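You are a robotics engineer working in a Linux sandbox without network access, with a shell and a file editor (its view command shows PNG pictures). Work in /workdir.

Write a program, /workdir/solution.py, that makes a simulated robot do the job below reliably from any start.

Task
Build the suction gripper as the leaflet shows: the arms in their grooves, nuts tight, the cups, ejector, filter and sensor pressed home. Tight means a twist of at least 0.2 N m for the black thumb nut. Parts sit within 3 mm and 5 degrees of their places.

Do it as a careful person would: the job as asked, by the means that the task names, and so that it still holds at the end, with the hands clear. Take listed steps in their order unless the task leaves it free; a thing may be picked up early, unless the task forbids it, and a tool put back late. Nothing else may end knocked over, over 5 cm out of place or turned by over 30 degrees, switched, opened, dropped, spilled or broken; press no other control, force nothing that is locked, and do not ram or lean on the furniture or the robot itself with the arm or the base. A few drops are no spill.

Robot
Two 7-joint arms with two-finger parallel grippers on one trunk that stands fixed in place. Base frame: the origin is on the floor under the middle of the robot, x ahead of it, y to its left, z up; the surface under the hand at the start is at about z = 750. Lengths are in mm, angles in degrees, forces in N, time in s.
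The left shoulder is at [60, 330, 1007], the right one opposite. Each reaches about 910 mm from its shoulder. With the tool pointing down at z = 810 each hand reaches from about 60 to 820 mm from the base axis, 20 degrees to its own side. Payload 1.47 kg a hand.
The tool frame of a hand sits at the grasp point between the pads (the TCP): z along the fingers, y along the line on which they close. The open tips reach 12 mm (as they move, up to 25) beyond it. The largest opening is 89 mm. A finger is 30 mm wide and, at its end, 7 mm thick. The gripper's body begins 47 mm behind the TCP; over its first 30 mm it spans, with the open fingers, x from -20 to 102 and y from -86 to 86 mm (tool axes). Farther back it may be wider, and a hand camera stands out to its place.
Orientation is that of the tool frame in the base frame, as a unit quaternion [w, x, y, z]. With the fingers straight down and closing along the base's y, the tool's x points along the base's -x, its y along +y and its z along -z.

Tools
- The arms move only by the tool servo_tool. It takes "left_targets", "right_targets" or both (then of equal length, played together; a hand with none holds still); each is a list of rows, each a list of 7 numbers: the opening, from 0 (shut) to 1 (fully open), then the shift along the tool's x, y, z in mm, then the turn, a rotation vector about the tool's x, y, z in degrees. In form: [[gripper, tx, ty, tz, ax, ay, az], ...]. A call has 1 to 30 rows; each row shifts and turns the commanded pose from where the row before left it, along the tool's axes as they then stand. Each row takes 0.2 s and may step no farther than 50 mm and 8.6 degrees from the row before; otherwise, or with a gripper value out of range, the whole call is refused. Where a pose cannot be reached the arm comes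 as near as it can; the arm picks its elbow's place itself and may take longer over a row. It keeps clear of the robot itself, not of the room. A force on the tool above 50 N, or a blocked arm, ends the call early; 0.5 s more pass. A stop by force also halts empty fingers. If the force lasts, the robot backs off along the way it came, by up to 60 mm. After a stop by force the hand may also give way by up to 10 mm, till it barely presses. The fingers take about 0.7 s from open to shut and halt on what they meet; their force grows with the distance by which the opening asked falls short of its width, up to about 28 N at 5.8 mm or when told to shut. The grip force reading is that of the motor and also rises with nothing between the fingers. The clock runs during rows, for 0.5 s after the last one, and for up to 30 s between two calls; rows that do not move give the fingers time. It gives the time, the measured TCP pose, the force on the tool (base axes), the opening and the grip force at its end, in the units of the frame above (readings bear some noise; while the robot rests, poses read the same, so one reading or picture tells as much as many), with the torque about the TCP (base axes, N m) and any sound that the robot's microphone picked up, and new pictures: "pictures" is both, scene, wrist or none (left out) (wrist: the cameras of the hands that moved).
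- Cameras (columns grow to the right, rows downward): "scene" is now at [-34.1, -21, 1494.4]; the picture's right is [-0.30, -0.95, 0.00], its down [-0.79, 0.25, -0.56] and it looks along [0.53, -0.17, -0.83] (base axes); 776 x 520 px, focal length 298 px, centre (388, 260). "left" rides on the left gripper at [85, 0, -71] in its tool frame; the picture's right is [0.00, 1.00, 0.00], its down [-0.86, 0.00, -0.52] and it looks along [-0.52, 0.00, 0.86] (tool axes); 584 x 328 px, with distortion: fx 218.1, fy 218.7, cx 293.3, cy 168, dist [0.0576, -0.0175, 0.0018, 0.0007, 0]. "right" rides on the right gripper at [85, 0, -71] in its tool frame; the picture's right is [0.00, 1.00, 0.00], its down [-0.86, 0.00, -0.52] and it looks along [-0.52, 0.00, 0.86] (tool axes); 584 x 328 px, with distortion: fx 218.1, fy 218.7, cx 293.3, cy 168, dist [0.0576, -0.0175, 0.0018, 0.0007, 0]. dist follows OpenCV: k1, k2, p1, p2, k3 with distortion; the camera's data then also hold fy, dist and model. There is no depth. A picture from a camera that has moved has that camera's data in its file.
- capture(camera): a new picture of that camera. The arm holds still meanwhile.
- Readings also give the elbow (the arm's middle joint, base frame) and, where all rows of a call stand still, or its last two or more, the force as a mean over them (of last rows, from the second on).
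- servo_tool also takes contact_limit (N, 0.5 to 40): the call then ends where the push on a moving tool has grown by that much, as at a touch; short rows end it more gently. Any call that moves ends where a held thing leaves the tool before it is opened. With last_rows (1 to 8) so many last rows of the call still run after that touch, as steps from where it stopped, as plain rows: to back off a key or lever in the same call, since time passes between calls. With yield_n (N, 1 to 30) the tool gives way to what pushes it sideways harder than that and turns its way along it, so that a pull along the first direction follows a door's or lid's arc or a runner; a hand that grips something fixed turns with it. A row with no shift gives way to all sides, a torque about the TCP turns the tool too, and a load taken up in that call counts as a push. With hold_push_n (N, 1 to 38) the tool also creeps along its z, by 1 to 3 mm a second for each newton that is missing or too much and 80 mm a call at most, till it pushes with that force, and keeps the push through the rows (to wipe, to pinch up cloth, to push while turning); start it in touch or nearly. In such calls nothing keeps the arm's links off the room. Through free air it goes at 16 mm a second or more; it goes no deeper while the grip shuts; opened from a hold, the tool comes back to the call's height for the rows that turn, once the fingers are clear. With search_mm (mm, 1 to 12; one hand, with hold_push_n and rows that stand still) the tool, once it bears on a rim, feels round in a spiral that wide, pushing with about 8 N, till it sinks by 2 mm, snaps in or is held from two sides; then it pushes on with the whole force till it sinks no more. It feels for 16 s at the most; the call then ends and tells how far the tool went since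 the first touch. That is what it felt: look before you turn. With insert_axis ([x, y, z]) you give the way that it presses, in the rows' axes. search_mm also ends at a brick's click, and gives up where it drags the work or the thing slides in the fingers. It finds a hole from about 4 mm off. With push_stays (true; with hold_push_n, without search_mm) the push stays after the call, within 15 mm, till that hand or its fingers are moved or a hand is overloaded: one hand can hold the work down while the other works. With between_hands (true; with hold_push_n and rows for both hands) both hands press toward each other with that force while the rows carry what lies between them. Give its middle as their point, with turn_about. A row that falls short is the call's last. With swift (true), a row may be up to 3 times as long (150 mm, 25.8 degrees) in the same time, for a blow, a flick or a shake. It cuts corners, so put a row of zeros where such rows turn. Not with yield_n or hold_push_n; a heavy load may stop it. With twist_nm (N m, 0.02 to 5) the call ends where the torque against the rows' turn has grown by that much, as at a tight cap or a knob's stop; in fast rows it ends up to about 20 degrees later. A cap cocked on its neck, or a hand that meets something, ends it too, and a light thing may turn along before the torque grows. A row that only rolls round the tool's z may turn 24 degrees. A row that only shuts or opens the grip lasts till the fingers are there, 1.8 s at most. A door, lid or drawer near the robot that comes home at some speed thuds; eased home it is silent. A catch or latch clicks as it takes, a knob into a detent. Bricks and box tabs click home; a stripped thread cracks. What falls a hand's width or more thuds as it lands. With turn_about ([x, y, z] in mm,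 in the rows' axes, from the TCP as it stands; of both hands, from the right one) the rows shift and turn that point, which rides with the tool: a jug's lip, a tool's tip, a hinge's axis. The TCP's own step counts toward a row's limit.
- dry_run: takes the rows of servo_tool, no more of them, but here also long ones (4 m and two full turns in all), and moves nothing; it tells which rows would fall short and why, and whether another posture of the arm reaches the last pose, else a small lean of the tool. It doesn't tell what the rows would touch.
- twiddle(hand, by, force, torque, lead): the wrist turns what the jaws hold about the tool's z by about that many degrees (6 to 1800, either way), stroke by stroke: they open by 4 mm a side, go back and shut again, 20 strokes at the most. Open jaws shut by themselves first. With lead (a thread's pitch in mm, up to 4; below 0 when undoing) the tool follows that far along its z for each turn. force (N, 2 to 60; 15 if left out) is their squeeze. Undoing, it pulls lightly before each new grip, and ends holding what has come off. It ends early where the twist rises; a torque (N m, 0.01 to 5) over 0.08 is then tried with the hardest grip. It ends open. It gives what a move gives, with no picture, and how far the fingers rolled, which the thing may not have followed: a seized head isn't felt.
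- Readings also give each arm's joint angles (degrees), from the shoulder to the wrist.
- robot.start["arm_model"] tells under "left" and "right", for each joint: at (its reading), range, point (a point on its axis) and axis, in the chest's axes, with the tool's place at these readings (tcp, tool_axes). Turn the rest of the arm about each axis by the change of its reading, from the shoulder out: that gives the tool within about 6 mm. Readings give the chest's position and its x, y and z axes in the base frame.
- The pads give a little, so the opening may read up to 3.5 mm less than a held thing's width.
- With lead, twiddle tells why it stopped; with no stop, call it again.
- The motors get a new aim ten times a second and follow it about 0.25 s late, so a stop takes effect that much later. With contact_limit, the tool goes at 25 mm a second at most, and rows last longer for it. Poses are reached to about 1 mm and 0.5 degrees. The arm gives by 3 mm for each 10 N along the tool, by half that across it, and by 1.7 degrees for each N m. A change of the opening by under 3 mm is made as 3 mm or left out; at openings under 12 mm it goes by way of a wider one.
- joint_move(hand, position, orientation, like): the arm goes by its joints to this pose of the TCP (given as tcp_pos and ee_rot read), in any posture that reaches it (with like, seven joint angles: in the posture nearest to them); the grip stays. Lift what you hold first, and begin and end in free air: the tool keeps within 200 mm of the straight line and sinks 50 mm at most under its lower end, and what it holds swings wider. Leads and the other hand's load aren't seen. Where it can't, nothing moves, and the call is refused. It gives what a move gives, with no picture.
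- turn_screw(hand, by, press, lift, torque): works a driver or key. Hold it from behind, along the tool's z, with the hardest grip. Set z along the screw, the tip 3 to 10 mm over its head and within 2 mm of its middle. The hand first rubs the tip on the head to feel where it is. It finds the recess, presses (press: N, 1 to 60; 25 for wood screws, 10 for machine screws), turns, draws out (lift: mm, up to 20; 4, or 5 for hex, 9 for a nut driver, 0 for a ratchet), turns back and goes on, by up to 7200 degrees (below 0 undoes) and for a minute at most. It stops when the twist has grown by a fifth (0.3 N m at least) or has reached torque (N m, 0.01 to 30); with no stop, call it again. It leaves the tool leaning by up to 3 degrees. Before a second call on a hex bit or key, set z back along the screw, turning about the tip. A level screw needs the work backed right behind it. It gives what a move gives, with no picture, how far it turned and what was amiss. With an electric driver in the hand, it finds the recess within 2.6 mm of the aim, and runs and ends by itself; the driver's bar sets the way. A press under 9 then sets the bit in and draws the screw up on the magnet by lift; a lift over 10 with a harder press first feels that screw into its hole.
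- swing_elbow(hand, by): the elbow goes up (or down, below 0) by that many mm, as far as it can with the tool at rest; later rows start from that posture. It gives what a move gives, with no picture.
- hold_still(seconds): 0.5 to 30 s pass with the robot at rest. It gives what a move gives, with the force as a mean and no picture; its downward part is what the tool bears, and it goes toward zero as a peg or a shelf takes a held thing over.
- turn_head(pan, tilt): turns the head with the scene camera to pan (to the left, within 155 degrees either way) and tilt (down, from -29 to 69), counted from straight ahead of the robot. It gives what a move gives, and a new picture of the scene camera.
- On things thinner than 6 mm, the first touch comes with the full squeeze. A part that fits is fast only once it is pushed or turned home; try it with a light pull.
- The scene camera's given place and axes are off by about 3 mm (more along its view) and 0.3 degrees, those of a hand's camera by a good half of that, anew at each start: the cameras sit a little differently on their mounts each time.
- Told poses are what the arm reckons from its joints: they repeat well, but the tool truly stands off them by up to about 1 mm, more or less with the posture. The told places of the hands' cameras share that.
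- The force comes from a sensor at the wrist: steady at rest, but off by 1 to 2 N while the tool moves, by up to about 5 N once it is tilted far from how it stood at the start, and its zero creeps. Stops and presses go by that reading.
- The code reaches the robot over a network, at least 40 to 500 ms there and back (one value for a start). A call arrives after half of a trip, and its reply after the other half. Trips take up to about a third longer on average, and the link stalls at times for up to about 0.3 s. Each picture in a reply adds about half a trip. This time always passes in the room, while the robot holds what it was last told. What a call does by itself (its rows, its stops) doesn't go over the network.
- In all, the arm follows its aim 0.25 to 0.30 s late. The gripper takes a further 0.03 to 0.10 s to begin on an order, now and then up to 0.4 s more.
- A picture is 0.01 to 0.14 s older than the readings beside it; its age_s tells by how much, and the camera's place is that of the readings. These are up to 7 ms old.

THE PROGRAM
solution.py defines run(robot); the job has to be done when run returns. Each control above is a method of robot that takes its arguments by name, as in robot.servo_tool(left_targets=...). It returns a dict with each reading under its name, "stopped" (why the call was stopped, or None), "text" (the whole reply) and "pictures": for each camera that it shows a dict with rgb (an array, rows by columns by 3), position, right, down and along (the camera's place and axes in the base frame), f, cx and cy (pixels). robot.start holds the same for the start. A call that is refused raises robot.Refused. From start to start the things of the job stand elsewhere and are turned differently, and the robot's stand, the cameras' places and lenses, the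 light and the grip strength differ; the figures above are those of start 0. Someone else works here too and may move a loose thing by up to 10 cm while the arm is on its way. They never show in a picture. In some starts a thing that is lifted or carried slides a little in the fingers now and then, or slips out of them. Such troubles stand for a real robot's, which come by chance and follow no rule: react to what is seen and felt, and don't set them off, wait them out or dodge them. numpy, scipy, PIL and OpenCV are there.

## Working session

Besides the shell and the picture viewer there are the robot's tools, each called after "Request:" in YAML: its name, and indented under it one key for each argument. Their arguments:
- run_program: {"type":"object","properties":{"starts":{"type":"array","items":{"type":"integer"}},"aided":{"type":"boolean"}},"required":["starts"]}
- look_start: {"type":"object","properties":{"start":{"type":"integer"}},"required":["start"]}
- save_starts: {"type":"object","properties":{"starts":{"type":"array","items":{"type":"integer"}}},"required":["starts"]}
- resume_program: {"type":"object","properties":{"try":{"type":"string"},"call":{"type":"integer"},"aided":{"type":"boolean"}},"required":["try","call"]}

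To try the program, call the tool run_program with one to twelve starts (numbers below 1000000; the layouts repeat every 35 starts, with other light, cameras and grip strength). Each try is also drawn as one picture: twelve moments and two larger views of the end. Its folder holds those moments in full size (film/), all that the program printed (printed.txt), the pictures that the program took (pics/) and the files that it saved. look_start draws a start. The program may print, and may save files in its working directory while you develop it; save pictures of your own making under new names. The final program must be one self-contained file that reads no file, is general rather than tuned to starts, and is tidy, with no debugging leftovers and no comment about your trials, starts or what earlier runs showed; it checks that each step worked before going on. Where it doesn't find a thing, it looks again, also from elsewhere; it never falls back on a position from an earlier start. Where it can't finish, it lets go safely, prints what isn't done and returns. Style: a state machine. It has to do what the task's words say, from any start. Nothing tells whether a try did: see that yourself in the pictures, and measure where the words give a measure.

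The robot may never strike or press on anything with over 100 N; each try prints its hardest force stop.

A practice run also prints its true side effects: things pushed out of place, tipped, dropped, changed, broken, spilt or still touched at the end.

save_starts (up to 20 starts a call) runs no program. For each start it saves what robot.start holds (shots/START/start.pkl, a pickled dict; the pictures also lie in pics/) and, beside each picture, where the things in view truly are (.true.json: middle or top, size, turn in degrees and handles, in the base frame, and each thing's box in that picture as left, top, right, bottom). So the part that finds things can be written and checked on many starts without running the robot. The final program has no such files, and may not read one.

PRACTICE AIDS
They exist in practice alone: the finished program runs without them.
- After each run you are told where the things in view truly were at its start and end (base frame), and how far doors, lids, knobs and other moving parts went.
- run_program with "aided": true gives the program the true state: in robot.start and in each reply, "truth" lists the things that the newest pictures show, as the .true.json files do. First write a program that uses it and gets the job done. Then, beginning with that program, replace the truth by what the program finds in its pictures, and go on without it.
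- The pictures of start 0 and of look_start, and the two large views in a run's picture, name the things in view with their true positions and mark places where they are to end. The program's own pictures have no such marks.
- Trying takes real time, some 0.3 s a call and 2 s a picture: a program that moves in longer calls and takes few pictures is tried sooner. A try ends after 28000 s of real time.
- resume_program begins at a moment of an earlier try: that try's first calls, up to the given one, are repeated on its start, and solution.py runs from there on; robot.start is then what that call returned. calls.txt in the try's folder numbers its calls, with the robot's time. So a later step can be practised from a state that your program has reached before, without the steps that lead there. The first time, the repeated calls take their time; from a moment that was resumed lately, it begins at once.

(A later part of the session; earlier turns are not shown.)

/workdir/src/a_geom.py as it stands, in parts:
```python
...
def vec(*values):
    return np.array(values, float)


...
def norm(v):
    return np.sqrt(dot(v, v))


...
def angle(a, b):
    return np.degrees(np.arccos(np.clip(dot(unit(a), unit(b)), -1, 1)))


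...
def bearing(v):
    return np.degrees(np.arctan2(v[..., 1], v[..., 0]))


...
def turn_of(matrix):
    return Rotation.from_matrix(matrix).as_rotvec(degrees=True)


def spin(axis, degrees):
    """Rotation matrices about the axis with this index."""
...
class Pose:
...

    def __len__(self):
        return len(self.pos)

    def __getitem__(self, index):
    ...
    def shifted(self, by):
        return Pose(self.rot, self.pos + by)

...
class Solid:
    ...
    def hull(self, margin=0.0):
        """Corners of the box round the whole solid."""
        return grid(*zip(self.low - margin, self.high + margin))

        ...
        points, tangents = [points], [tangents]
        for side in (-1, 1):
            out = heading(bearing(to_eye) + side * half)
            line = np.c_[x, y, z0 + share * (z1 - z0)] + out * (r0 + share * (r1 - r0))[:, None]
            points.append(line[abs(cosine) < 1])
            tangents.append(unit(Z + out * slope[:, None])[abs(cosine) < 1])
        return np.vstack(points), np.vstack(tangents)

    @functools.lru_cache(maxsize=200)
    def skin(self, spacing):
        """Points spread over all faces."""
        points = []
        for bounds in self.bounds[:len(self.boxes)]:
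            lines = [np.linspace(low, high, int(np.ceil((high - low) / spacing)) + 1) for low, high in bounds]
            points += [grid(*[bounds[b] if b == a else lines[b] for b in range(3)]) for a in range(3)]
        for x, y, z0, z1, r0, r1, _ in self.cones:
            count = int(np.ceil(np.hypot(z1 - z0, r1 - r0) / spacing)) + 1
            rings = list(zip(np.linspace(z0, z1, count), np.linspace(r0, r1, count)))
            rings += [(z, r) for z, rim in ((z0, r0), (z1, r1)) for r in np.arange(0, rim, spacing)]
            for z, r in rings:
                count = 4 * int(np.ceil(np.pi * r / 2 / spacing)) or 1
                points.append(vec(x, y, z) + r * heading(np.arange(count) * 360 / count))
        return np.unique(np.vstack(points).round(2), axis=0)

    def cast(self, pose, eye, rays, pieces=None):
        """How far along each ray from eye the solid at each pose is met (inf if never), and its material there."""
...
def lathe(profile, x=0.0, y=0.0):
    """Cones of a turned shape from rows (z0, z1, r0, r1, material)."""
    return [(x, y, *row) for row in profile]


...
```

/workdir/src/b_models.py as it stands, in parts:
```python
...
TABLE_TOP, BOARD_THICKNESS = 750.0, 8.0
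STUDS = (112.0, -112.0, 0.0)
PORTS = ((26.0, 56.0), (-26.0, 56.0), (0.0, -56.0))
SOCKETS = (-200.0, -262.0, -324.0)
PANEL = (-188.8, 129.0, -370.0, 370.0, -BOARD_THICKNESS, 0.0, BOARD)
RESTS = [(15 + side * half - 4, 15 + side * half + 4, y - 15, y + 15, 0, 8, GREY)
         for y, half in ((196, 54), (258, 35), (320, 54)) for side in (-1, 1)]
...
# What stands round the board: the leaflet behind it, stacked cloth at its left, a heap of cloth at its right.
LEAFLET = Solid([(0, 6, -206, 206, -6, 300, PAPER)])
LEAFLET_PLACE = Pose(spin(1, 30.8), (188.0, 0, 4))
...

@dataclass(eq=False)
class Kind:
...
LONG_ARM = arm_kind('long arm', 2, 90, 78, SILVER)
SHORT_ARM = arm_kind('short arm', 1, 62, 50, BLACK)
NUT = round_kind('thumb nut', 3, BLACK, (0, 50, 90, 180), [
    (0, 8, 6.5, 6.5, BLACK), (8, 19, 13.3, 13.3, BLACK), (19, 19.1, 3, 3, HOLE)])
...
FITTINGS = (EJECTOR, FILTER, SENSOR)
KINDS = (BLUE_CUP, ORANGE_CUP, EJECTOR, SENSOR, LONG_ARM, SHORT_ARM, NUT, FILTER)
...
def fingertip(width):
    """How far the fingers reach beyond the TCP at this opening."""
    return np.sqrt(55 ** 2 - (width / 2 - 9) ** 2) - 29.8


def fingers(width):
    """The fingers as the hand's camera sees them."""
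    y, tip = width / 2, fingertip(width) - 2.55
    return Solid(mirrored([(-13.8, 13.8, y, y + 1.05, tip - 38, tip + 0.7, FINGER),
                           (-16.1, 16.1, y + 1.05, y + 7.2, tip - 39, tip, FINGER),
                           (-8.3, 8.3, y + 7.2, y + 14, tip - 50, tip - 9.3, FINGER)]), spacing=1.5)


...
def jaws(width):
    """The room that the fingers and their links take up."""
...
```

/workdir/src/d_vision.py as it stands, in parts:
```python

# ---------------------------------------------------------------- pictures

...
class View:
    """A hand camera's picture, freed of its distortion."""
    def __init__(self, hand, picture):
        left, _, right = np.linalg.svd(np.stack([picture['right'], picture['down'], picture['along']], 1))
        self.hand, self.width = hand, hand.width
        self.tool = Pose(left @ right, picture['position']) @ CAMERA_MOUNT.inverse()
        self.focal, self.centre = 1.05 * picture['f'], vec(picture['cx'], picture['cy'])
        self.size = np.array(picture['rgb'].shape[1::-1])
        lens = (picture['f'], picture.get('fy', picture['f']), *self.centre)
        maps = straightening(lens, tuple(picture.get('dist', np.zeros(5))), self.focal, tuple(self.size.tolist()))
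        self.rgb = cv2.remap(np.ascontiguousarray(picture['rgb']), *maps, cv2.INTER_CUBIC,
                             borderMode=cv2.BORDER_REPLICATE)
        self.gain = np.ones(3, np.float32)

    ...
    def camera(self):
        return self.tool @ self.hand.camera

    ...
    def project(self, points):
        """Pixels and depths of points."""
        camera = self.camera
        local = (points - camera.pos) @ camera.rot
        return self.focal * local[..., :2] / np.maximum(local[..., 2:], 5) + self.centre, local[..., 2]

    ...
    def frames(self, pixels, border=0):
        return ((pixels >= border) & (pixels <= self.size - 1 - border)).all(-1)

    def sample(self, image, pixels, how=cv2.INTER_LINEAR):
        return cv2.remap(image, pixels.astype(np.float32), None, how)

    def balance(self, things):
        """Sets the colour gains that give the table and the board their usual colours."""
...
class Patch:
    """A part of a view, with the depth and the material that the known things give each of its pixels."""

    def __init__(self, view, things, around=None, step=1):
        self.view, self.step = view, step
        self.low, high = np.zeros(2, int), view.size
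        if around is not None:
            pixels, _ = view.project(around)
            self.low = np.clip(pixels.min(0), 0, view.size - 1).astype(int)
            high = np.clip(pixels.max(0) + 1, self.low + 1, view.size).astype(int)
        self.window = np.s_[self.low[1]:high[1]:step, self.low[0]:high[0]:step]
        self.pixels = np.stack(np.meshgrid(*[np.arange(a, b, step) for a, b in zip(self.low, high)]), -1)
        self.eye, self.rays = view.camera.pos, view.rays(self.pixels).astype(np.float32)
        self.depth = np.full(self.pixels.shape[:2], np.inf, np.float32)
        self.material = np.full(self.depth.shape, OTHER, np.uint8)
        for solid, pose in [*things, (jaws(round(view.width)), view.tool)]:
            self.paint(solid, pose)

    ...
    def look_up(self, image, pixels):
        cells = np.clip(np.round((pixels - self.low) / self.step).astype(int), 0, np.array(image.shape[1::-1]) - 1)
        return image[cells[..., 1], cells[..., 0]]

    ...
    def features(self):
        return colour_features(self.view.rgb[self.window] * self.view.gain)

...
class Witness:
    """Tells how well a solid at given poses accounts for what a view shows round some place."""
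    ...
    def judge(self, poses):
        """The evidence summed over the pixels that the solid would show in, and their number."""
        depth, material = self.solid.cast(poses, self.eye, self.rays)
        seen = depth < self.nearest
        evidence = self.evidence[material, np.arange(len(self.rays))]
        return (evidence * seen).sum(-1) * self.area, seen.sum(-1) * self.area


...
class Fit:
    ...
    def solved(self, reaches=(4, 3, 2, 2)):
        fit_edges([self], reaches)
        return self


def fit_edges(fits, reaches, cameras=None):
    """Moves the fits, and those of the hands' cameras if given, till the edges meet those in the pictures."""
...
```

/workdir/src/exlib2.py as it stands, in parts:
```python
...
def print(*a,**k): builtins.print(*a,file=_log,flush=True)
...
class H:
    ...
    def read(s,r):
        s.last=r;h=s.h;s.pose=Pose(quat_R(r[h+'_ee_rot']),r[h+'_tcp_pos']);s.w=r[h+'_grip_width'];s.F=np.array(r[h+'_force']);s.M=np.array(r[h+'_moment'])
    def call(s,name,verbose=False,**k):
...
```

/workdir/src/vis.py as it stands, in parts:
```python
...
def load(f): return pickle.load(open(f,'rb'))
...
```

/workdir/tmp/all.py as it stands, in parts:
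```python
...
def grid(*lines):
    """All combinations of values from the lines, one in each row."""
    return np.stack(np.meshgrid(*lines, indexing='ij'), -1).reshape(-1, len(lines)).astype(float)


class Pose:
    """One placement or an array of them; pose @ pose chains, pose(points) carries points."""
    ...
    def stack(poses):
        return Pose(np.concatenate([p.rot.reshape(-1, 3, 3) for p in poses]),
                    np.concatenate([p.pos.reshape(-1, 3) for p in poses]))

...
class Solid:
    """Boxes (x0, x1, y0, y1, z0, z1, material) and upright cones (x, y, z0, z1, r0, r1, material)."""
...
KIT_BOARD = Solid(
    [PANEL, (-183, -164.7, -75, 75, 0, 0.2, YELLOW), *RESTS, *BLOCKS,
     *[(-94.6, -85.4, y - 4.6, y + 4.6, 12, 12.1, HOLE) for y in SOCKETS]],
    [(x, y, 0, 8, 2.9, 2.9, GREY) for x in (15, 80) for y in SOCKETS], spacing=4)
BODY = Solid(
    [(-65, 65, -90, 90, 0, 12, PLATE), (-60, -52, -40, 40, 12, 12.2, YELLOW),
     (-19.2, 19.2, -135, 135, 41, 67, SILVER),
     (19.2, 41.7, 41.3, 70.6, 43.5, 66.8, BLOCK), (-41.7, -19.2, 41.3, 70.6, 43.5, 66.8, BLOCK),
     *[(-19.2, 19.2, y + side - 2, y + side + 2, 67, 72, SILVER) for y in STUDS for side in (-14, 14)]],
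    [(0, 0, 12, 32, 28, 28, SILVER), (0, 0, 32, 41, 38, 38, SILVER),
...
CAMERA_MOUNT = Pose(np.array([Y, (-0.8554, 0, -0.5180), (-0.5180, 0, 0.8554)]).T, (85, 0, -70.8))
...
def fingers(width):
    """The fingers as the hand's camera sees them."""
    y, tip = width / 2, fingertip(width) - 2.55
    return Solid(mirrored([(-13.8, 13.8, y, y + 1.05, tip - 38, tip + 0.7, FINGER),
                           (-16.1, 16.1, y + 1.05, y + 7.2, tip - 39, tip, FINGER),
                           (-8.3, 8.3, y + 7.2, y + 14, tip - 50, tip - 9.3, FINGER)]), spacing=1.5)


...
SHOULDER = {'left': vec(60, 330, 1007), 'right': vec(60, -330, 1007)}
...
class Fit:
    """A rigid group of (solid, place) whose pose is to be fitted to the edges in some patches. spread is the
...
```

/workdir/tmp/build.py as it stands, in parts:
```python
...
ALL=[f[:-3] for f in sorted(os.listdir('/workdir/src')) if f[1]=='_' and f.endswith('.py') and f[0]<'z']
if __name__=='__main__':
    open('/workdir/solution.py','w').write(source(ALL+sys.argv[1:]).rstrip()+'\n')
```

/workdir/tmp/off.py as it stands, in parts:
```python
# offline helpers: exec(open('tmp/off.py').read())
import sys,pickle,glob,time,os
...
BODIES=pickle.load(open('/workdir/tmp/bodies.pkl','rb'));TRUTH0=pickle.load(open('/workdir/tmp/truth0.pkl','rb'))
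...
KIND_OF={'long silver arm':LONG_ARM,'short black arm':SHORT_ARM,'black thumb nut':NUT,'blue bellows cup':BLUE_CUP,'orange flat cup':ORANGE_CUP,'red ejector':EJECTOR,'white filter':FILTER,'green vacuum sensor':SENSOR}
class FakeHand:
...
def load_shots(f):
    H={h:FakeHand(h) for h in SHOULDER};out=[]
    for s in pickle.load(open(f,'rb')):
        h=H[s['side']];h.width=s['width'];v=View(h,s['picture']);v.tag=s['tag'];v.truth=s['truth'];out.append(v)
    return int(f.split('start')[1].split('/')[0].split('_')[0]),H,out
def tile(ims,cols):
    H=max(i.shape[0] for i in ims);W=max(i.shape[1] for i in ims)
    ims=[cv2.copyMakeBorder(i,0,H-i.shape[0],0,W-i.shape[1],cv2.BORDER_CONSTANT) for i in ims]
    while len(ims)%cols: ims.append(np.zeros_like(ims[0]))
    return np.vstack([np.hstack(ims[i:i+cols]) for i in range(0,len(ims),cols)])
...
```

View /workdir/tmp/g.png

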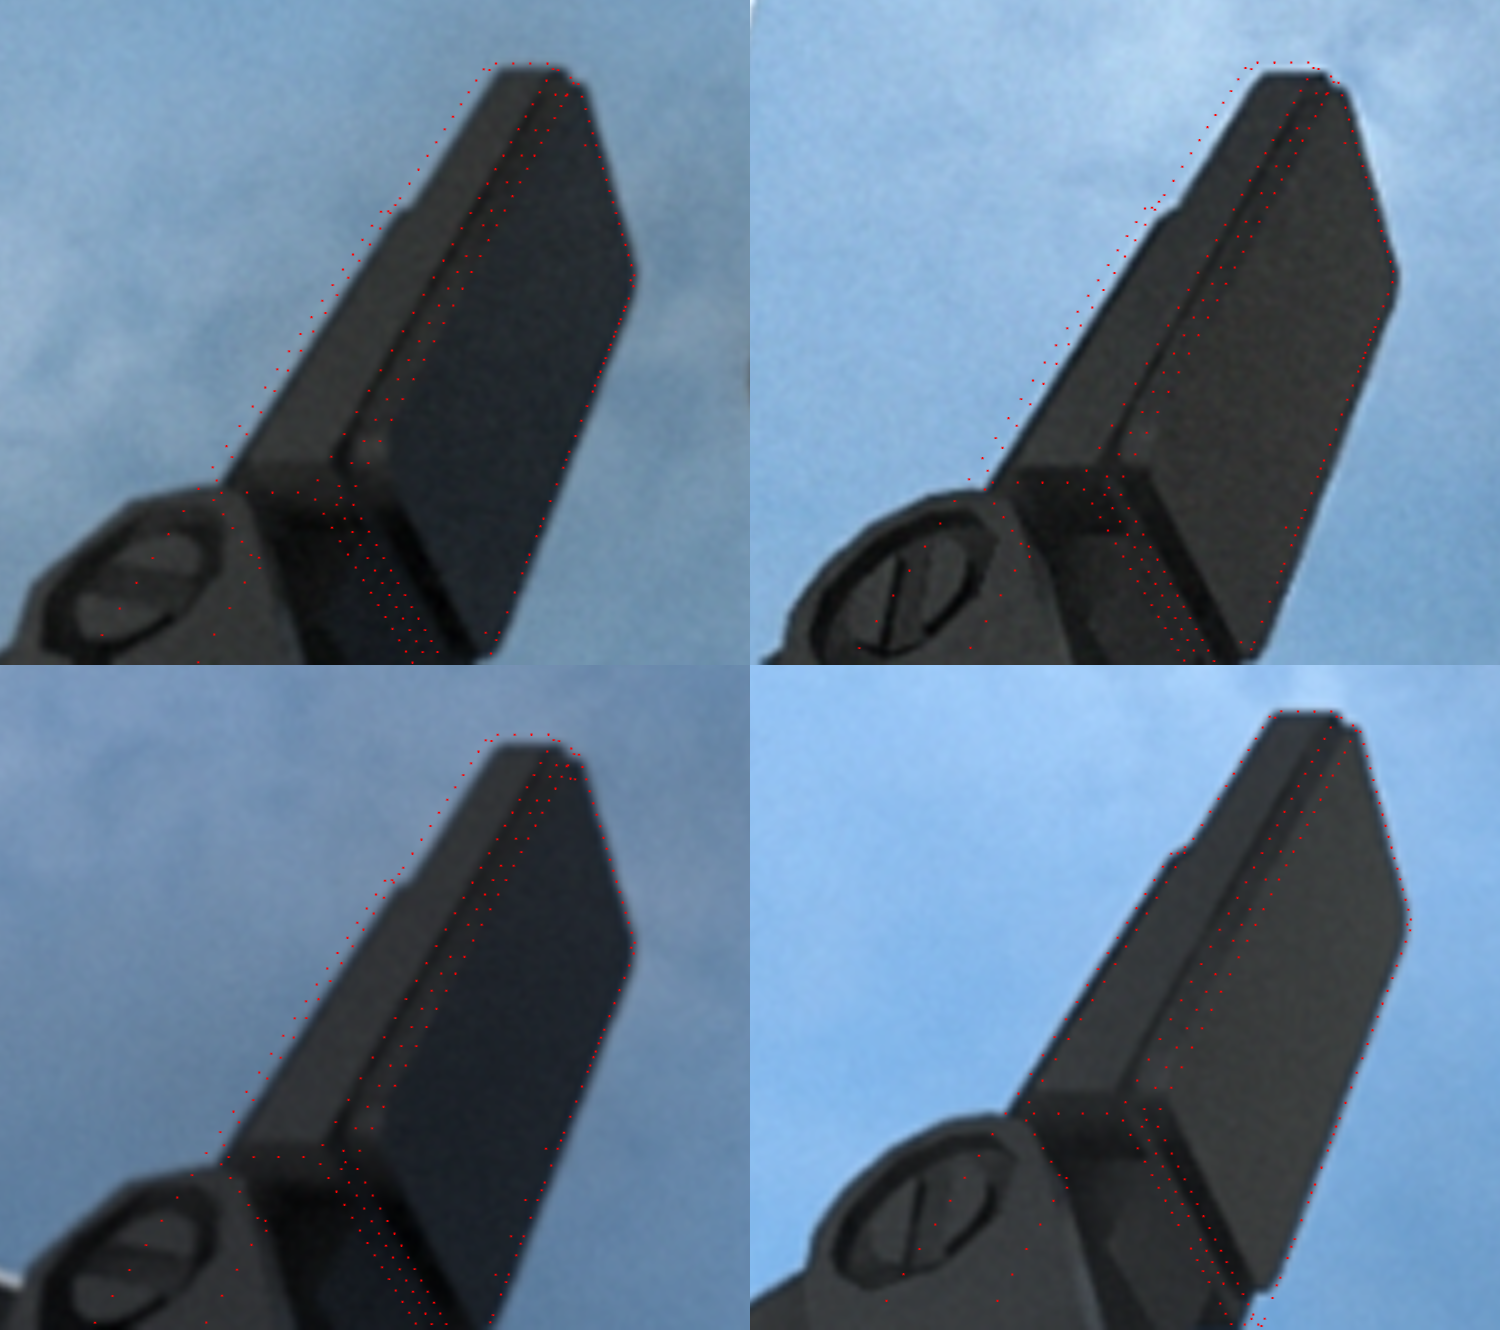

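```bash
cd /workdir; cat > tmp/t.py <<'E'
exec(open('tmp/off.py').read())
acc=[]
for l in range(35):
    s=pickle.load(open(f'shots/{l}/start.pkl','rb'))
    for h in SHOULDER:
        H=FakeHand(h);H.width=s[h+'_grip_width'];v=View(H,s['pictures'][h]);p=Patch(v,[],step=4);p.depth[:]=1e3;p.material[:]=OTHER
        ff=Fit([(fingers(88.8),Pose())],Pose(),(3,3,3,.01,.01,.01),[p],carried=True).solved((8,6,4,3,2,2))
        if ff.support>.65: acc.append(ff.moved[:3])
print(len(acc),np.mean(acc,0),np.median(acc,0),np.std(acc,0))
TOP=Solid([(-440,420,-800,800,-50,-8,TABLE)])
import sys;sys.path.insert(0,'src');import vis
ims=[];hull=None
G=grid(np.arange(-230,180,5),np.arange(-760,-360,5),np.arange(-6,170,4));free=np.zeros(len(G),int)
for f in sorted(glob.glob('runs/011*/shots.pkl')):
    s,H,V=load_shots(f);B=Pose(pos=(*BODIES[s%35],758))
    things=[(TOP,B),(KIT_BOARD,B),(BODY,B)]
    for v in V: v.balance(things)
    cams={h:Fit([],CAMERA_MOUNT,(1.2,1.2,2.2,.2,.2,.2)) for h in H.values()}
    fb=Fit([(KIT_BOARD,Pose())],B,(.01,)*6,[Patch(v,things[:1]+things[2:],step=2) for v in V])
    fit_edges([fb],(5,4,3,2,2),cams)
    for v in V:
        if v.hand.side!='right': continue
        P=Patch(v,things);m=((P.features[2]-P.features[1]>.45)&(P.material!=FINGER)|(P.material==BOARD)&(P.features[2]<-.06)).astype(np.uint8);m=cv2.erode(m,np.ones((2,2)))
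        uv,d=v.project(B(G));ok=v.frames(uv)&(d>20);free[ok]+=P.look_up(m,uv[ok])
    L=[t for v in V for t in v.truth if 'leaf' in t['name']]
    if L and s%35 in(11,16):
        c=np.array(L[0]['centre']);
        vs=[v for v in V if v.tag=='s']
        for v in (vs[0],vs[3],vs[8],vs[9]):
            xs=np.arange(-130,-30,.5);ys=np.arange(-250,250,.6);g=np.stack(np.meshgrid(ys,xs),-1);pts=np.stack([g[...,1]+c[0],g[...,0]+c[1],0*g[...,0]+750],-1)
            im=v.sample(np.ascontiguousarray(v.rgb[...,::-1]),v.project(pts)[0]);
            for x in(-120,-100,-80,-60): cv2.line(im,(0,(x+130)*2),(900,(x+130)*2),(0,0,255));cv2.putText(im,str(x),(0,(x+130)*2),0,.4,(0,0,255))
            for y in(-210,210): cv2.line(im,(int((y+250)/.6),0),(int((y+250)/.6),300),(0,0,255))
            ims.append(im)
cv2.imwrite('tmp/g.png',tile(ims,2))
occ=(free<2).reshape(82,80,-1);h=np.where(occ[:,:,:].cumprod(2).any(2),occ.cumprod(2).sum(2)*4-6,0)
print('    ',np.arange(-760,-360,5)[20::3]);
for x,row in list(zip(np.arange(-230,180,5),h))[::4]: print('%4d'%x,' '.join('%4d'%a for a in row[20::3]))
E
python tmp/t.py
```

```text
64 [-0.37 -0.2   0.02] [-0.24 -0.11  0.06] [1.18 0.91 1.82]
     [-660 -645 -630 -615 -600 -585 -570 -555 -540 -525 -510 -495 -480 -465 -450 -435 -420 -405 -390 -375]
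-230  170  170  170    0    0    0    0    0    0    0    0    0    0    0    0    0    0    0    0    0
-210  170  170    0    0    0    0    0    0    0    0    0    0    0    0    0    0    0    0    0    0
-190  170  170    0    0    0    0    0    0    0    0    0    0    0    0    0    0    0    0    0    0
-170  170  170    0    0    0    0    0    0    0    0    0    0    0    0    0    0    0    0    0    0
-150  170  170    0    0    0    0    0    0   -2   10   22   34    2   26   14   22    0    0    0    0
-130  170    0    0    6   14   26   38    0   10   18   30   46   94   86   78   58    0    0    0    0
-110  170  170   -2   14   30   50   66   82  102  118  134  110  122  102   98   94   78    0    0    0
 -90  170  170  170  170  170  170  170  170  170  170  170  170  170  170  130  114  110    0    0    0
 -70  170  170  170  170  170  170  170  170  170  170  170  170  170  170  170  170  118    0    0    0
 -50  170  170  170  170  170  170  170  170  170  170  170  170  170  170  170  170  170    0    0    0
 -30  170  170  170  170  170  170  170  170  170  170  170  170  170  170  170  170  170    0    0    0
 -10  170  170  170  170  170  170  170  170  170  170  170  170  170  170  170  166  150    0    0    0
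  10  170  170  170  170  170  170  170  170  170  170  170  158  162  162    0    0    0    0    0    0
  30  170  170  170  170  170  170  170  170  170  170  138  138  134    0    0    0    0    0    0    0
  50  170  170  170  170    0    2   26   34   42  114  114  110   78    0    0    0    0    0    0    0
  70  170  170  170  170    0    0    0   10   30   50   86    0    0    0    0    0    0    0    0    0
  90  170  170  170    0    0    0    0    0    0    0    0    0    0    0    0    0    0    0    0    0
 110  170  170  170   26    0    0    0    0    0    0    0    0    0    0    0    0    0    0    0    0
 130  170  170    0    0    0    0    0    0    0    0    0    0    0    0    0    0    0    0    0    0
 150  170  170    0    0    0    0    0    0    0    0    0    0    0    0    0    0    0    0    0    0
 170  170  170  170  170    0    0    0    0    0    0    0    0    0    0    0    0    0    0    0    0
```

View /workdir/tmp/g.png

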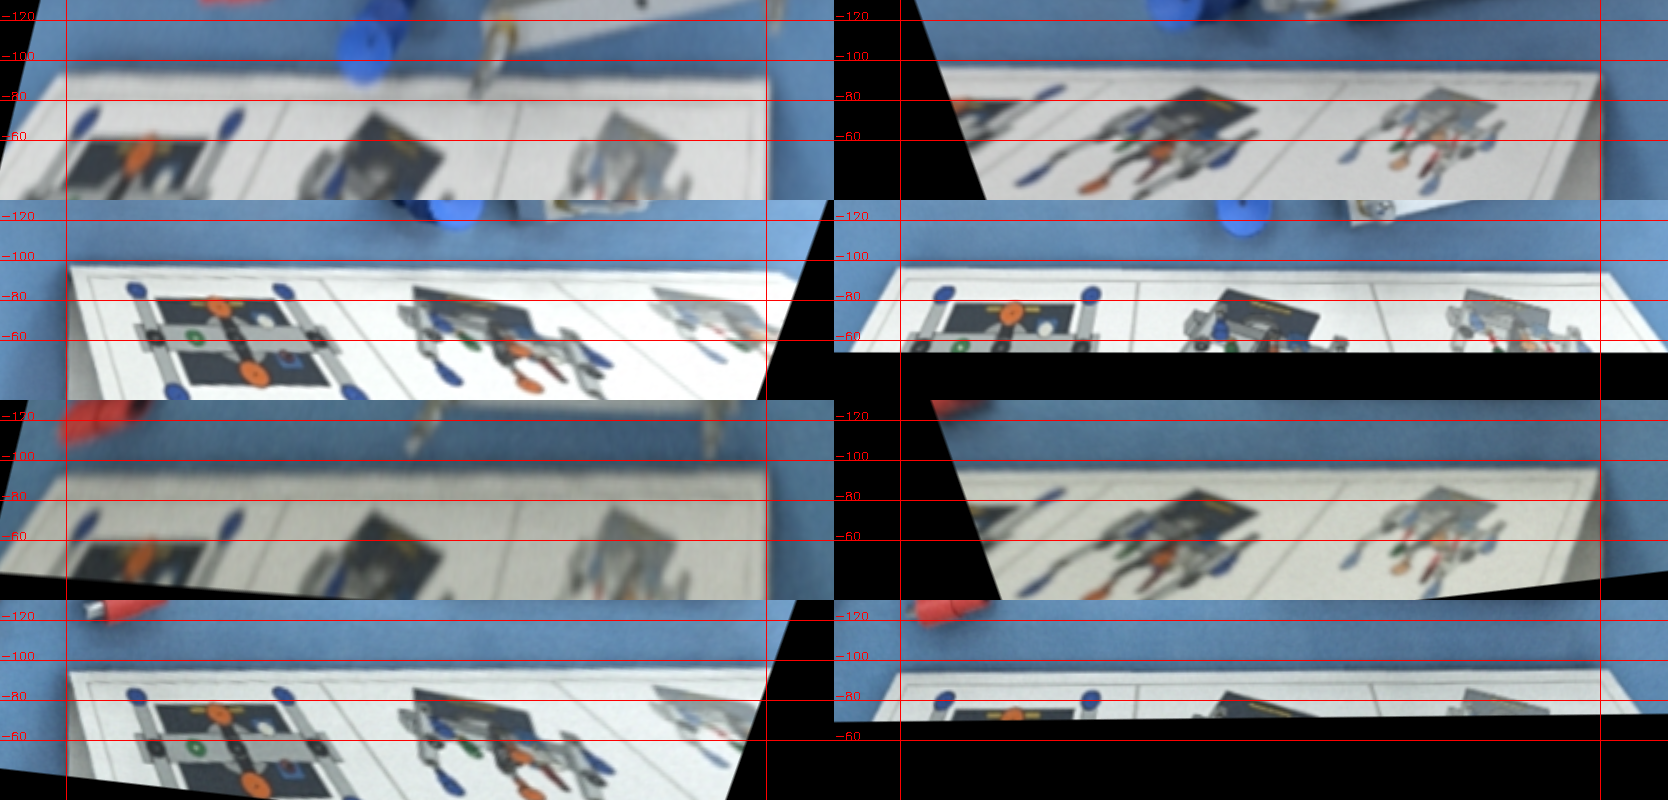

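```bash
cd /workdir; python - <<'E'
import re
p='/workdir/src/b_models.py';s=open(p).read()
a=s.index('LEAFLET = Solid');b=s.index('@dataclass')
s=s[:a]+'''LEAFLET = Solid([(0, 6, -210, 210, 0, 308, PAPER)], spacing=6)
LEAFLET_LEAN = Pose(spin(1, 30.8))
SURROUNDINGS = Solid(
    [(-470, 420, -800, 800, -9, -8, TABLE), (-199, 173, 403, 700, -8, 34, CLOTH), (-158, -80, -620, -428, -8, 30, CLOTH)],
    [cone for x, y, r in ((-58, -474, 77), (-8, -540, 85), (-80, -565, 70))
     for cone in lathe([(-8, 75, r, r, CLOTH), (75, 122, r, r - 30, CLOTH)], x, y)])


'''+s[b:]
s=s.replace('''(-13.8, 13.8, y, y + 1.05''','(-14.4, 13.2, y, y + 1.05').replace('(-16.1, 16.1, y + 1.05','(-16.7, 15.5, y + 1.05').replace('(-8.3, 8.3, y + 7.2','(-8.9, 7.7, y + 7.2').replace('fingertip(width) - 2.55','fingertip(width) - 2.45')
open(p,'w').write(s)
p='/workdir/src/d_vision.py';s=open(p).read()
s=s.replace("vec(picture['cx'], picture['cy'])","vec(picture['cx'], picture['cy']) - 0.5")
open(p,'w').write(s)
p='/workdir/src/a_geom.py';s=open(p).read()
s=s.replace('''    @functools.lru_cache(maxsize=200)
    def skin(self, spacing):
        """Points spread over all faces."""
''','''    @functools.lru_cache(maxsize=200)
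    def skin(self, spacing):
        """Points spread over all faces."""
''').replace("return np.unique(np.vstack(points).round(2), axis=0)","return np.vstack(points).astype(np.float32)")
open(p,'w').write(s)
E
cat > src/e_world.py <<'E'

# ---------------------------------------------------------------- the world as it is known

class Relief:
    """The heights of things over the table, in square cells."""
    CELL, CORNER, SHAPE = 2.0, vec(100, -1000), (520, 1000)

    def __init__(self, heights):
        self.heights = heights

    @classmethod
    def level(cls, height):
        return cls(np.full(cls.SHAPE, height, np.float32))

    def cells(self, points):
        rows, columns = (np.clip(((points[..., i] - self.CORNER[i]) / self.CELL).astype(np.int32), 0, self.SHAPE[i] - 1)
                         for i in (0, 1))
        return rows * self.SHAPE[1] + columns

    def plus(self, things):
        heights = self.heights.copy()
        for solid, pose in things:
            points = pose(solid.skin(1.4))
            np.maximum.at(heights.ravel(), self.cells(points), points[:, 2].astype(np.float32))
        return Relief(heights)

    def widened(self, by):
        size = 2 * round(by / self.CELL) + 1
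        shape = cv2.MORPH_ELLIPSE if size < 12 else cv2.MORPH_RECT
        return Relief(cv2.dilate(self.heights, cv2.getStructuringElement(shape, (size, size))))

    def gaps(self, points):
        """How far each point is above the relief."""
        return points[..., 2] - self.heights.ravel()[self.cells(points)]


class Chart:
    """What several views show on level planes, in the cells of a frame, and where shapes fit it."""
    CELL = 4.0

    def __init__(self, patches, frame, xs, ys):
        self.patches, self.frame, self.corner = patches, frame, vec(xs[0], ys[0])
        xs, ys = np.arange(*xs, self.CELL), np.arange(*ys, self.CELL)
        self.points = grid(xs, ys, [0]).reshape(len(xs), len(ys), 3)

    def layer(self, height, image_of):
        total, weight = np.zeros(self.points.shape[:2]), np.full(self.points.shape[:2], 0.15)
        for patch in self.patches:
            pixels, depths = patch.view.project(self.frame(self.points + height * Z))
            seen = patch.view.frames(pixels) & (depths > 20) & (patch.look_up(patch.nearest, pixels) > depths - 25)
            worth = seen * (300 / np.maximum(depths, 200)) ** 2
            total += worth * patch.view.sample(image_of(patch), (pixels - patch.low) / patch.step)
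            weight += worth
        return (total / weight).astype(np.float32)

    def evidence(self, height, material):
        return self.layer(height, lambda patch: patch.evidence(material))

    def places(self, shapes, yaws, apart=20):
        """Yields (score, pose) for the best places of a figure, the best first. shapes pairs layers with the
        rectangles (x0, x1, y0, y1, weight) that should lie on them."""
        best, turned = np.full(self.points.shape[:2], -np.inf), np.zeros(self.points.shape[:2])
        half = max(np.hypot(np.abs(box[:2]).max(), np.abs(box[2:4]).max()) for _, boxes in shapes for box in boxes)
        line = np.arange(-(half // self.CELL), half // self.CELL + 1) * self.CELL
        for yaw in yaws:
            x, y, _ = (grid(line, line, [0]) @ spin(2, yaw)).T
            score = 0
            for layer, boxes in shapes:
                masks = [(x >= x0) & (x <= x1) & (y >= y0) & (y <= y1) for x0, x1, y0, y1, _ in boxes]
                kernel = sum(mask * box[4] / max(mask.sum(), 1) for mask, box in zip(masks, boxes))
                score = score + cv2.filter2D(layer, -1, kernel.reshape(len(line), -1), borderType=cv2.BORDER_CONSTANT)
            turned[score > best] = yaw
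            best = np.maximum(best, score)
        while True:
            cell = np.unravel_index(best.argmax(), best.shape)
            yield best[cell], self.frame @ Pose(spin(2, turned[cell]), self.points[cell])
            best[norm(self.points - self.points[cell]) < apart] = -np.inf


@dataclass(eq=False)
class Part:
    """A part whose place is known, with the views that have shown it there."""
    kind: Kind
    pose: Pose
    views: list = field(default_factory=list)
    slot: object = None

    @property
    def middle(self):
        return self.pose(self.kind.solid.middle)

    @property
    def thing(self):
        return self.kind.solid, self.pose


@dataclass(eq=False)
class Slot:
    """A place for a part on the body, or on the arm in another slot. The part first meets it entry above its seat."""
    name: str
    kind: Kind
    seat: Pose
    entry: float
    carrier: object = None
    part: Part = None
    place: Pose = None
    tight: bool = False


def leaflet_steps():
    """The slots that each step of the leaflet fills."""
    sides = ('left', 'right', 'middle')
    arms = [Slot(f'{side} arm', kind, Pose(pos=(0, y, 67)), 27)
            for side, kind, y in zip(sides, (LONG_ARM, LONG_ARM, SHORT_ARM), STUDS)]
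    nuts = [Slot(f'{side} nut', NUT, Pose(pos=(0, y, 86.3)), 7.7) for side, y in zip(sides, STUDS)]
    cups = [Slot(f'{end} cup of the {arm.name}', kind, Pose(pos=(sign * arm.kind.reach, 0, 35.7)), 9.3, arm)
            for arm, kind in zip(arms, (BLUE_CUP, BLUE_CUP, ORANGE_CUP)) for end, sign in (('far', 1), ('near', -1))]
    fittings = [Slot(kind.name, kind, Pose(pos=(x, y, 67.4)), 10) for kind, (x, y) in zip(FITTINGS, PORTS)]
    return [arms[:2], arms[2:], nuts, cups[:4], cups[4:], *[[slot] for slot in fittings]]


def tumbled(kind, guesses):
    """Poses from rows of the part's middle, yaw, pitch and roll."""
    rot = spin(2, guesses[..., 3]) @ spin(1, guesses[..., 4]) @ spin(0, guesses[..., 5])
    return Pose(rot, guesses[..., :3] - rot @ kind.solid.middle)


def guess_of(kind, pose):
    middle = pose(kind.solid.middle)
    if kind.is_arm:
        return np.r_[middle, Rotation.from_matrix(np.array(pose.rot)).as_euler('ZYX', degrees=True)]
    return np.r_[middle, bearing(pose.axis), angle(pose.axis, Z), 0]


def at_rest(kind, guesses):
    """The guesses, each turned to the nearest way in which the part can lie on a level surface."""
    free, level = (5, 4) if kind.is_arm else (4, 5)
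    rests = np.r_[kind.rests, np.negative(kind.rests)]
    guesses = guesses.copy()
    guesses[:, free] = rests[abs(guesses[:, free, None] - rests).argmin(1)]
    guesses[:, level] = 0
    return guesses


def all_ways(kind, place):
    """Guesses for the ways in which a part may lie at a place."""
    if kind.is_arm:
        ways = grid([bearing(place.rot[:, 0])], [0], (0, 0, 0, 0, 25, -25, 50, -50, 90, -90, 90, -90))
        return np.c_[np.tile(place.pos, (len(ways), 1)), ways] + np.outer(ways[:, 2] / 15, np.r_[place.rot[:, 1], 0, 0, 0]) * 0
    lying = [rest for rest in kind.rests if 0 < rest < 180]
    ways = np.r_[grid([0, 90, 180], [0, 180], [0]), grid(np.arange(0, 360, 24), lying, [0]),
                 grid(np.arange(0, 360, 60), [30], [0])]
    return np.c_[np.tile(place.pos, (len(ways), 1)), ways]


class World:
    """Where the board, the body and the parts are, as the pictures have shown."""
    SEARCH = ((48, 7, 5.0, 10), (16, 18, 4.0, 10), (9, 26, 2.8, 7), (5, 40, 2.0, 5), (3, 50, 1.3, 3.5),
              (2, 60, 0.8, 2.2), (1, 80, 0.5, 1.4), (1, 80, 0.3, 1.0))
    WORK_AREA = (-420, 260), (-480, 480)

    def __init__(self):
        self.board = self.body = self.leaflet = None
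        self.floor = self.bench = None
        self.parts = []
        self.steps = leaflet_steps()
        self.slots = [slot for step in self.steps for slot in step]
        self.sockets = [Slot('socket', None, Pose(pos=(-90, y, 2)), 10) for y in SOCKETS]

    def seat(self, slot):
        if slot in self.sockets:
            return self.board @ slot.seat
        return self.body @ (slot.seat if slot.carrier is None else (slot.carrier.place or slot.carrier.seat) @ slot.seat)

    def mounted(self):
        return [slot for slot in self.slots if slot.part]

    def loose(self, kind=None):
        return [part for part in self.parts if part.slot not in self.slots and kind in (None, part.kind)]

    def missing(self, kind):
        return kind.count - sum(part.kind is kind for part in self.parts)

    def move_body(self, pose):
        self.body = pose
        for slot in self.mounted():
            slot.part.pose = pose @ slot.place

    def things(self, without=()):
        """The known things as (solid, pose); without names parts, or the solids of the board or the body."""
        leaflet = [(LEAFLET, self.leaflet @ LEAFLET_LEAN)] if self.leaflet else []
        fixed = [(SURROUNDINGS, self.board), (KIT_BOARD, self.board), *leaflet, (BODY, self.body)]
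        return ([thing for thing in fixed if thing[0] not in without]
                + [part.thing for part in self.parts if part not in without])

    def relief(self, without=()):
        return self.bench.plus([(BODY, self.body)] + [part.thing for part in self.parts if part not in without])

    @staticmethod
    def bareness(patch):
        """1 where the table's blue shows, -1 elsewhere."""
        return np.clip((patch.features[2] - patch.features[1] - 0.3) * 8, -1, 1)

    def find_board(self, views):
        """Looks for the board as a rectangle with bare table round it."""
        chart = Chart([Patch(view, [], step=2) for view in views], Pose(pos=(0, 0, TABLE_TOP + BOARD_THICKNESS)),
                      (200, 1000), (-750, 750))
        x0, x1, y0, y1 = PANEL[:4]
        rims = [(x0, x0 + 20, y0, y1, -1), (x0 - 20, x0, y0, y1, 1), (x1 - 20, x1, y0, y1, -1), (x1, x1 + 20, y0, y1, 1),
                (x0, x1, y0, y0 + 20, -1), (x0, x1, y0 - 20, y0, 1), (x0, x1, y1 - 20, y1, -1), (x0, x1, y1, y1 + 20, 1)]
        score, pose = next(chart.places([(chart.layer(0, self.bareness), rims)], np.arange(-20, 21, 2)))
        if score > 3:
            self.board = self.body = pose
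        return score > 3

    def find_leaflet(self, views):
        """Looks behind the board for the leaflet's foot."""
        self.leaflet = None
        chart = Chart([Patch(view, self.things(), step=2) for view in views], self.board, (130, 330), (-400, 400))
        foot = [(0, 16, -205, 205, -3), (-16, 0, -205, 205, 3), (0, 16, 215, 240, 1), (0, 16, -240, -215, 1),
                (0, 16, 180, 205, -1), (0, 16, -205, -180, -1)]
        _, pose = next(chart.places([(chart.layer(-BOARD_THICKNESS, self.bareness), foot)], np.arange(-10, 11)))
        self.leaflet = Fit([(LEAFLET, LEAFLET_LEAN)], pose.shifted(-BOARD_THICKNESS * Z), (4, 4, 0.01, 0.01, 0.01, 1),
                           chart.patches).solved().pose

    def body_fit(self, views, shift, twist):
        members = [(BODY, Pose())] + [(slot.kind.solid, slot.place) for slot in self.mounted() if slot.kind.is_arm]
        rest = self.things([BODY] + [slot.part for slot in self.mounted() if slot.kind.is_arm])
        patches = [Patch(view, rest, step=2) for view in views]
        return Fit(members, self.body, (shift, shift, 0.5, 0.1, 0.1, twist), patches)

    def find_body(self, views):
        rest = self.things([BODY] + [slot.part for slot in self.mounted()])
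        chart = Chart([Patch(view, rest, step=2) for view in views], self.board, (-300, 260), (-350, 350))
        shapes = [(chart.evidence(67, SILVER), [(-16, 16, -130, 130, 2)]),
                  (chart.evidence(12, PLATE), [(30, 62, -86, 86, 1), (-50, -30, -86, 86, 1)]),
                  (chart.evidence(67, BLOCK), [(22, 40, 44, 68, 0.5), (-40, -22, 44, 68, 0.5)])]
        self.move_body(next(chart.places(shapes, np.arange(-45, 46, 3)))[1])
        fit = self.body_fit(views, 5, 2).solved((5, 4, 3, 2))
        self.move_body(fit.pose)
        return fit.support > 0.35

    def map_bench(self, views):
        """Finds the board, the body and the leaflet exactly, and how the cameras truly sit on the hands."""
        for view in views:
            view.balance(self.things())
        rest = self.things([KIT_BOARD])
        board = Fit([(KIT_BOARD, Pose())], self.board, (5, 5, 0.4, 0.03, 0.03, 1.5),
                    [Patch(view, rest, step=2) for view in views])
        self.board = board.solved((8, 6, 4, 3)).pose
        self.body = self.board
        if not self.find_body(views):
            return False
        body = self.body_fit(views, 5, 2)
        cameras, jaw_fits = {}, []
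        for hand in {view.hand for view in views}:
            cameras[hand] = Fit([], CAMERA_MOUNT, (1.2, 1.2, 2.2, 0.2, 0.2, 0.2))
            patches = [Patch(view, self.things(), step=2, jaws_hide=False) for view in views if view.hand is hand]
            jaw_fits.append(Fit([(fingers(patches[0].view.width), Pose())], Pose(), (0.2, 0.1, 0.2, 0.01, 0.01, 0.01),
                                patches[:3], carried=True))
        fit_edges([board, body, *jaw_fits], (8, 6, 4, 3, 2, 2), cameras)
        self.board, self.body = board.pose, body.pose
        self.find_leaflet(views)
        table = Relief.level(self.board.pos[2] - BOARD_THICKNESS)
        self.floor = table.plus([(Solid([PANEL, *RESTS]), self.board)])
        cloths = Solid(SURROUNDINGS.boxes[1:], SURROUNDINGS.cones)
        self.bench = table.plus([(KIT_BOARD, self.board), (cloths, self.board), (LEAFLET, self.leaflet @ LEAFLET_LEAN)])
        Solid.skin.cache_clear()
        return board.support > 0.35 and body.support > 0.35

    def best_views(self, views, point, count, without=()):
        """The views that show a point largest and with least in its way."""
        worth, things = [], self.things(without)
        for view in views:
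            pixels, depths = view.project(point + grid((-9, 9), (-9, 9), (0, 9)))
            seen = view.frames(pixels, 3) & (depths > 40)
            if seen.any():
                rays = view.rays(pixels)
                for solid, pose in [(jaws(round(view.width)), view.tool)] + [t for t in things if t[0] is BODY]:
                    seen &= solid.cast(pose, view.camera.pos, rays)[0] > depths - 15
            worth.append(seen.mean() ** 2 / depths.mean() ** 2 if seen.mean() > 0.4 else 0)
        return [views[i] for i in np.argsort(worth)[::-1][:count] if worth[i]]

    def settle(self, kind, guesses, views, without=(), rounds=SEARCH, weights=None):
        """The pose near the guesses at which a part best accounts for the views, and the mean evidence for it."""
        solid, random = kind.solid, np.random.default_rng(0)
        reach = 2.5 * rounds[0][2]
        around = tumbled(kind, guesses)(solid.hull(reach) if kind.is_arm else solid.hull(reach * 0.7)).reshape(-1, 3)
        things = self.things(without)
        witnesses = [Witness(view, things, solid, around, 1500 if kind.is_arm else 700) for view in views]
        weights = np.ones(len(views)) if weights is None else weights
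        underside = solid.skin(5)
        scale = vec(1, 1, 0.7, 0.25, 0.2, 1.5) if kind.is_arm else vec(1, 1, 0.7, 1.3, 0.8, 0.5)

        def gaps_of(rows):
            return self.floor.gaps(tumbled(kind, rows)(underside)).min(-1)

        def scores_of(rows):
            poses = tumbled(kind, rows)
            total = sum(weight * witness.judge(poses)[0] for weight, witness in zip(weights, witnesses))
            askew = np.minimum(norm(at_rest(kind, rows) - rows) / 5, 1) ** 2
            gaps = gaps_of(rows)
            return total - abs(total) * (0.02 * askew + 0.012 * np.log1p((gaps / 1.5) ** 2) + 0.02 * np.maximum(-gaps - 1, 0))

        best, scores = guesses, np.zeros(len(guesses))
        for keep, brood, shift, twist in rounds:
            best = best[np.argsort(-scores, kind='stable')[:keep]]
            rows = np.repeat(best, brood, 0)
            child = np.arange(len(rows)) % brood > 0
            noise = random.normal(size=rows.shape) * (random.random(rows.shape) < 0.65)
            rows += noise * scale * np.repeat((shift, twist), 3) * child[:, None]
            rested, dropped = (child & (random.random(len(rows)) < share) for share in (0.45, 0.65))
            rows[rested] = at_rest(kind, rows[rested])
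            rows[dropped, 2] -= gaps_of(rows[dropped])
            scores = scores_of(rows).reshape(len(best), brood)
            best, scores = rows.reshape(len(best), brood, 6)[np.arange(len(best)), scores.argmax(1)], scores.max(1)
        pose = tumbled(kind, best[scores.argmax()])
        evidence, area = np.sum([witness.judge(pose) for witness in witnesses], 0)
        return pose, evidence / max(area, 150)

    def detect(self, views):
        """Looks in the views for the parts whose places aren't known."""
        chart = Chart([Patch(view, self.things(), step=2) for view in views], self.board, *self.WORK_AREA)
        for kind in KINDS:
            if not self.missing(kind):
                continue
            if kind.is_arm:
                layer = np.maximum(chart.evidence(4, kind.colour), chart.evidence(17, kind.colour))
                half = kind.solid.high[0]
                figure = [(-half, half, -7, 7, 1), (-half, half, 18, 26, -0.15), (-half, half, -26, -18, -0.15)]
                places = chart.places([(layer, figure)], np.arange(0, 180, 4), apart=25)
            else:
                places = chart.places([(chart.evidence(10, kind.colour), [(-9, 9, -9, 9, 1)])], [0])
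            found = []
            for score, place in itertools.islice(places, self.missing(kind) + 14):
                place = place.shifted(12 * Z)
                if score < -0.5 or len(found) >= self.missing(kind) + len(found) + 1:
                    break
                taken = [norm(part.pose(part.kind.solid.skin(5)) - place.pos).min() for part in self.parts]
                chosen = self.best_views(views, place.pos, 4)
                if min(taken, default=99) < 9 or not chosen:
                    continue
                pose, quality = self.settle(kind, all_ways(kind, place), chosen)
                print(kind.name, round(score, 2), round(quality, 2), pose(kind.solid.middle)) if DEBUG else None
                if quality > 0.6:
                    found.append((quality, Part(kind, pose, chosen)))
                    self.parts.append(found[-1][1])
            for _, part in sorted(found, key=lambda pair: pair[0])[:max(0, -self.missing(kind))]:
                self.parts.remove(part)

E
python - <<'E'
p='/workdir/src/d_vision.py';s=open(p).read()
s=s.replace("def __init__(self, view, things, around=None, step=1):","def __init__(self, view, things, around=None, step=1, jaws_hide=True):")
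s=s.replace("for solid, pose in [*things, (jaws(round(view.width)), view.tool)]:","for solid, pose in things + [(jaws(round(view.width)), view.tool)] * jaws_hide:")
open(p,'w').write(s)
p='/workdir/src/a_geom.py';s=open(p).read()
s=s.replace('''    def __len__(self):
        return len(self.pos)
''','''    def __len__(self):
        return len(self.pos.reshape(-1, 3))
''')
open(p,'w').write(s)
E
cat > tmp/surv.py <<'E'
exec(open('tmp/off.py').read())
DEBUG=len(sys.argv)>2 and sys.argv[2]=='v'
def truth_of(s,V):
    T={}
    for v in V[::-1]:
        for t in v.truth:
            if t['name'] in KIND_OF and not any(k[0]==t['name'] and norm(vec(*k[1])-t['centre'])<12 for k in T): T[t['name'],tuple(t['centre'])]=t
    return list(T.values())
def compare(W,T,tag=''):
    out=[];used=set();E=[]
    for t in T:
        k=KIND_OF[t['name']];c=[p for p in W.parts if p.kind is k];p=min(c,key=lambda p:norm(p.middle-t['centre']),default=None)
        if p is None or norm(p.middle-t['centre'])>25: out.append('MISSED %s %s'%(k.name,t['centre']));continue
        used.add(p);e=p.middle-t['centre'];tilt=angle(p.pose.axis,Z);dy=0
        if k.is_arm: dy=(bearing(p.pose.rot[:,0])-t['yaw'])%180-90
        elif 20<t['tilt']<160: dy=(bearing(p.pose.axis)-t['yaw']+45)%90-45
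        E.append(np.r_[e,tilt-t['tilt']])
        if norm(e)>3 or abs(tilt-t['tilt'])>7 or k.is_arm and abs(dy)>2: out.append('%s err %s tilt %.0f/%d dyaw %.0f'%(k.name,e,tilt,t['tilt'],dy))
    out+=['FALSE %s %s'%(p.kind.name,p.middle) for p in W.parts if p not in used]
    print(tag,'rms',np.sqrt(np.mean(np.square(E),0)),'mean',np.mean(E,0));[print('     ',o) for o in out]
if __name__=='__main__':
  for f in sorted(glob.glob(sys.argv[1])):
    s,H,V=load_shots(f);B=vec(*BODIES[s%35],758);S=[v for v in V if v.tag=='s'];W=World();t0=time.time()
    ok=W.find_board([S[0]]);b0=W.board;ok2=W.map_bench(S);t1=time.time()
    L=[t for v in V for t in v.truth if 'leaf' in t['name']]
    print(s,s%35,ok,ok2,b0.pos-B,'board',W.board.pos-B,'%.2f'%turn_of(W.board.rot)[2],'body',W.body.pos-B,'%.2f'%turn_of(W.body.rot)[2],'leaf',W.leaflet(vec(95,0,133))-L[0]['centre'] if L else None)
    W.detect(S);compare(W,truth_of(s,V),'   %.1f %.1f s'%(t1-t0,time.time()-t1))
    pickle.dump(dict(board=(W.board.rot,W.board.pos),body=(W.body.rot,W.body.pos),leaflet=(W.leaflet.rot,W.leaflet.pos),cams={h:(x.camera.rot,x.camera.pos) for h,x in H.items()},parts=[(KINDS.index(p.kind),p.pose.rot,p.pose.pos) for p in W.parts]),open(f.replace('shots','found'),'wb'))
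E
python tmp/surv.py 'runs/011_start361/shots.pkl' v
```

```text
Traceback (most recent call last):
  File "/workdir/tmp/surv.py", line 24, in <module>
    ok=W.find_board([S[0]]);b0=W.board;ok2=W.map_bench(S);t1=time.time()
                                           ~~~~~~~~~~~^^^
  File "/workdir/tmp/all.py", line 1088, in map_bench
    view.balance(self.things())
    ~~~~~~~~~~~~^^^^^^^^^^^^^^^
  File "/workdir/tmp/all.py", line 661, in balance
    patch = Patch(self, things, step=6)
  File "/workdir/tmp/all.py", line 685, in __init__
    self.paint(solid, pose)
    ~~~~~~~~~~^^^^^^^^^^^^^
  File "/workdir/tmp/all.py", line 688, in paint
    pixels, depths = self.view.project(pose(solid.corners))
                                       ~~~~^^^^^^^^^^^^^^^
TypeError: 'NoneType' object is not callable
```

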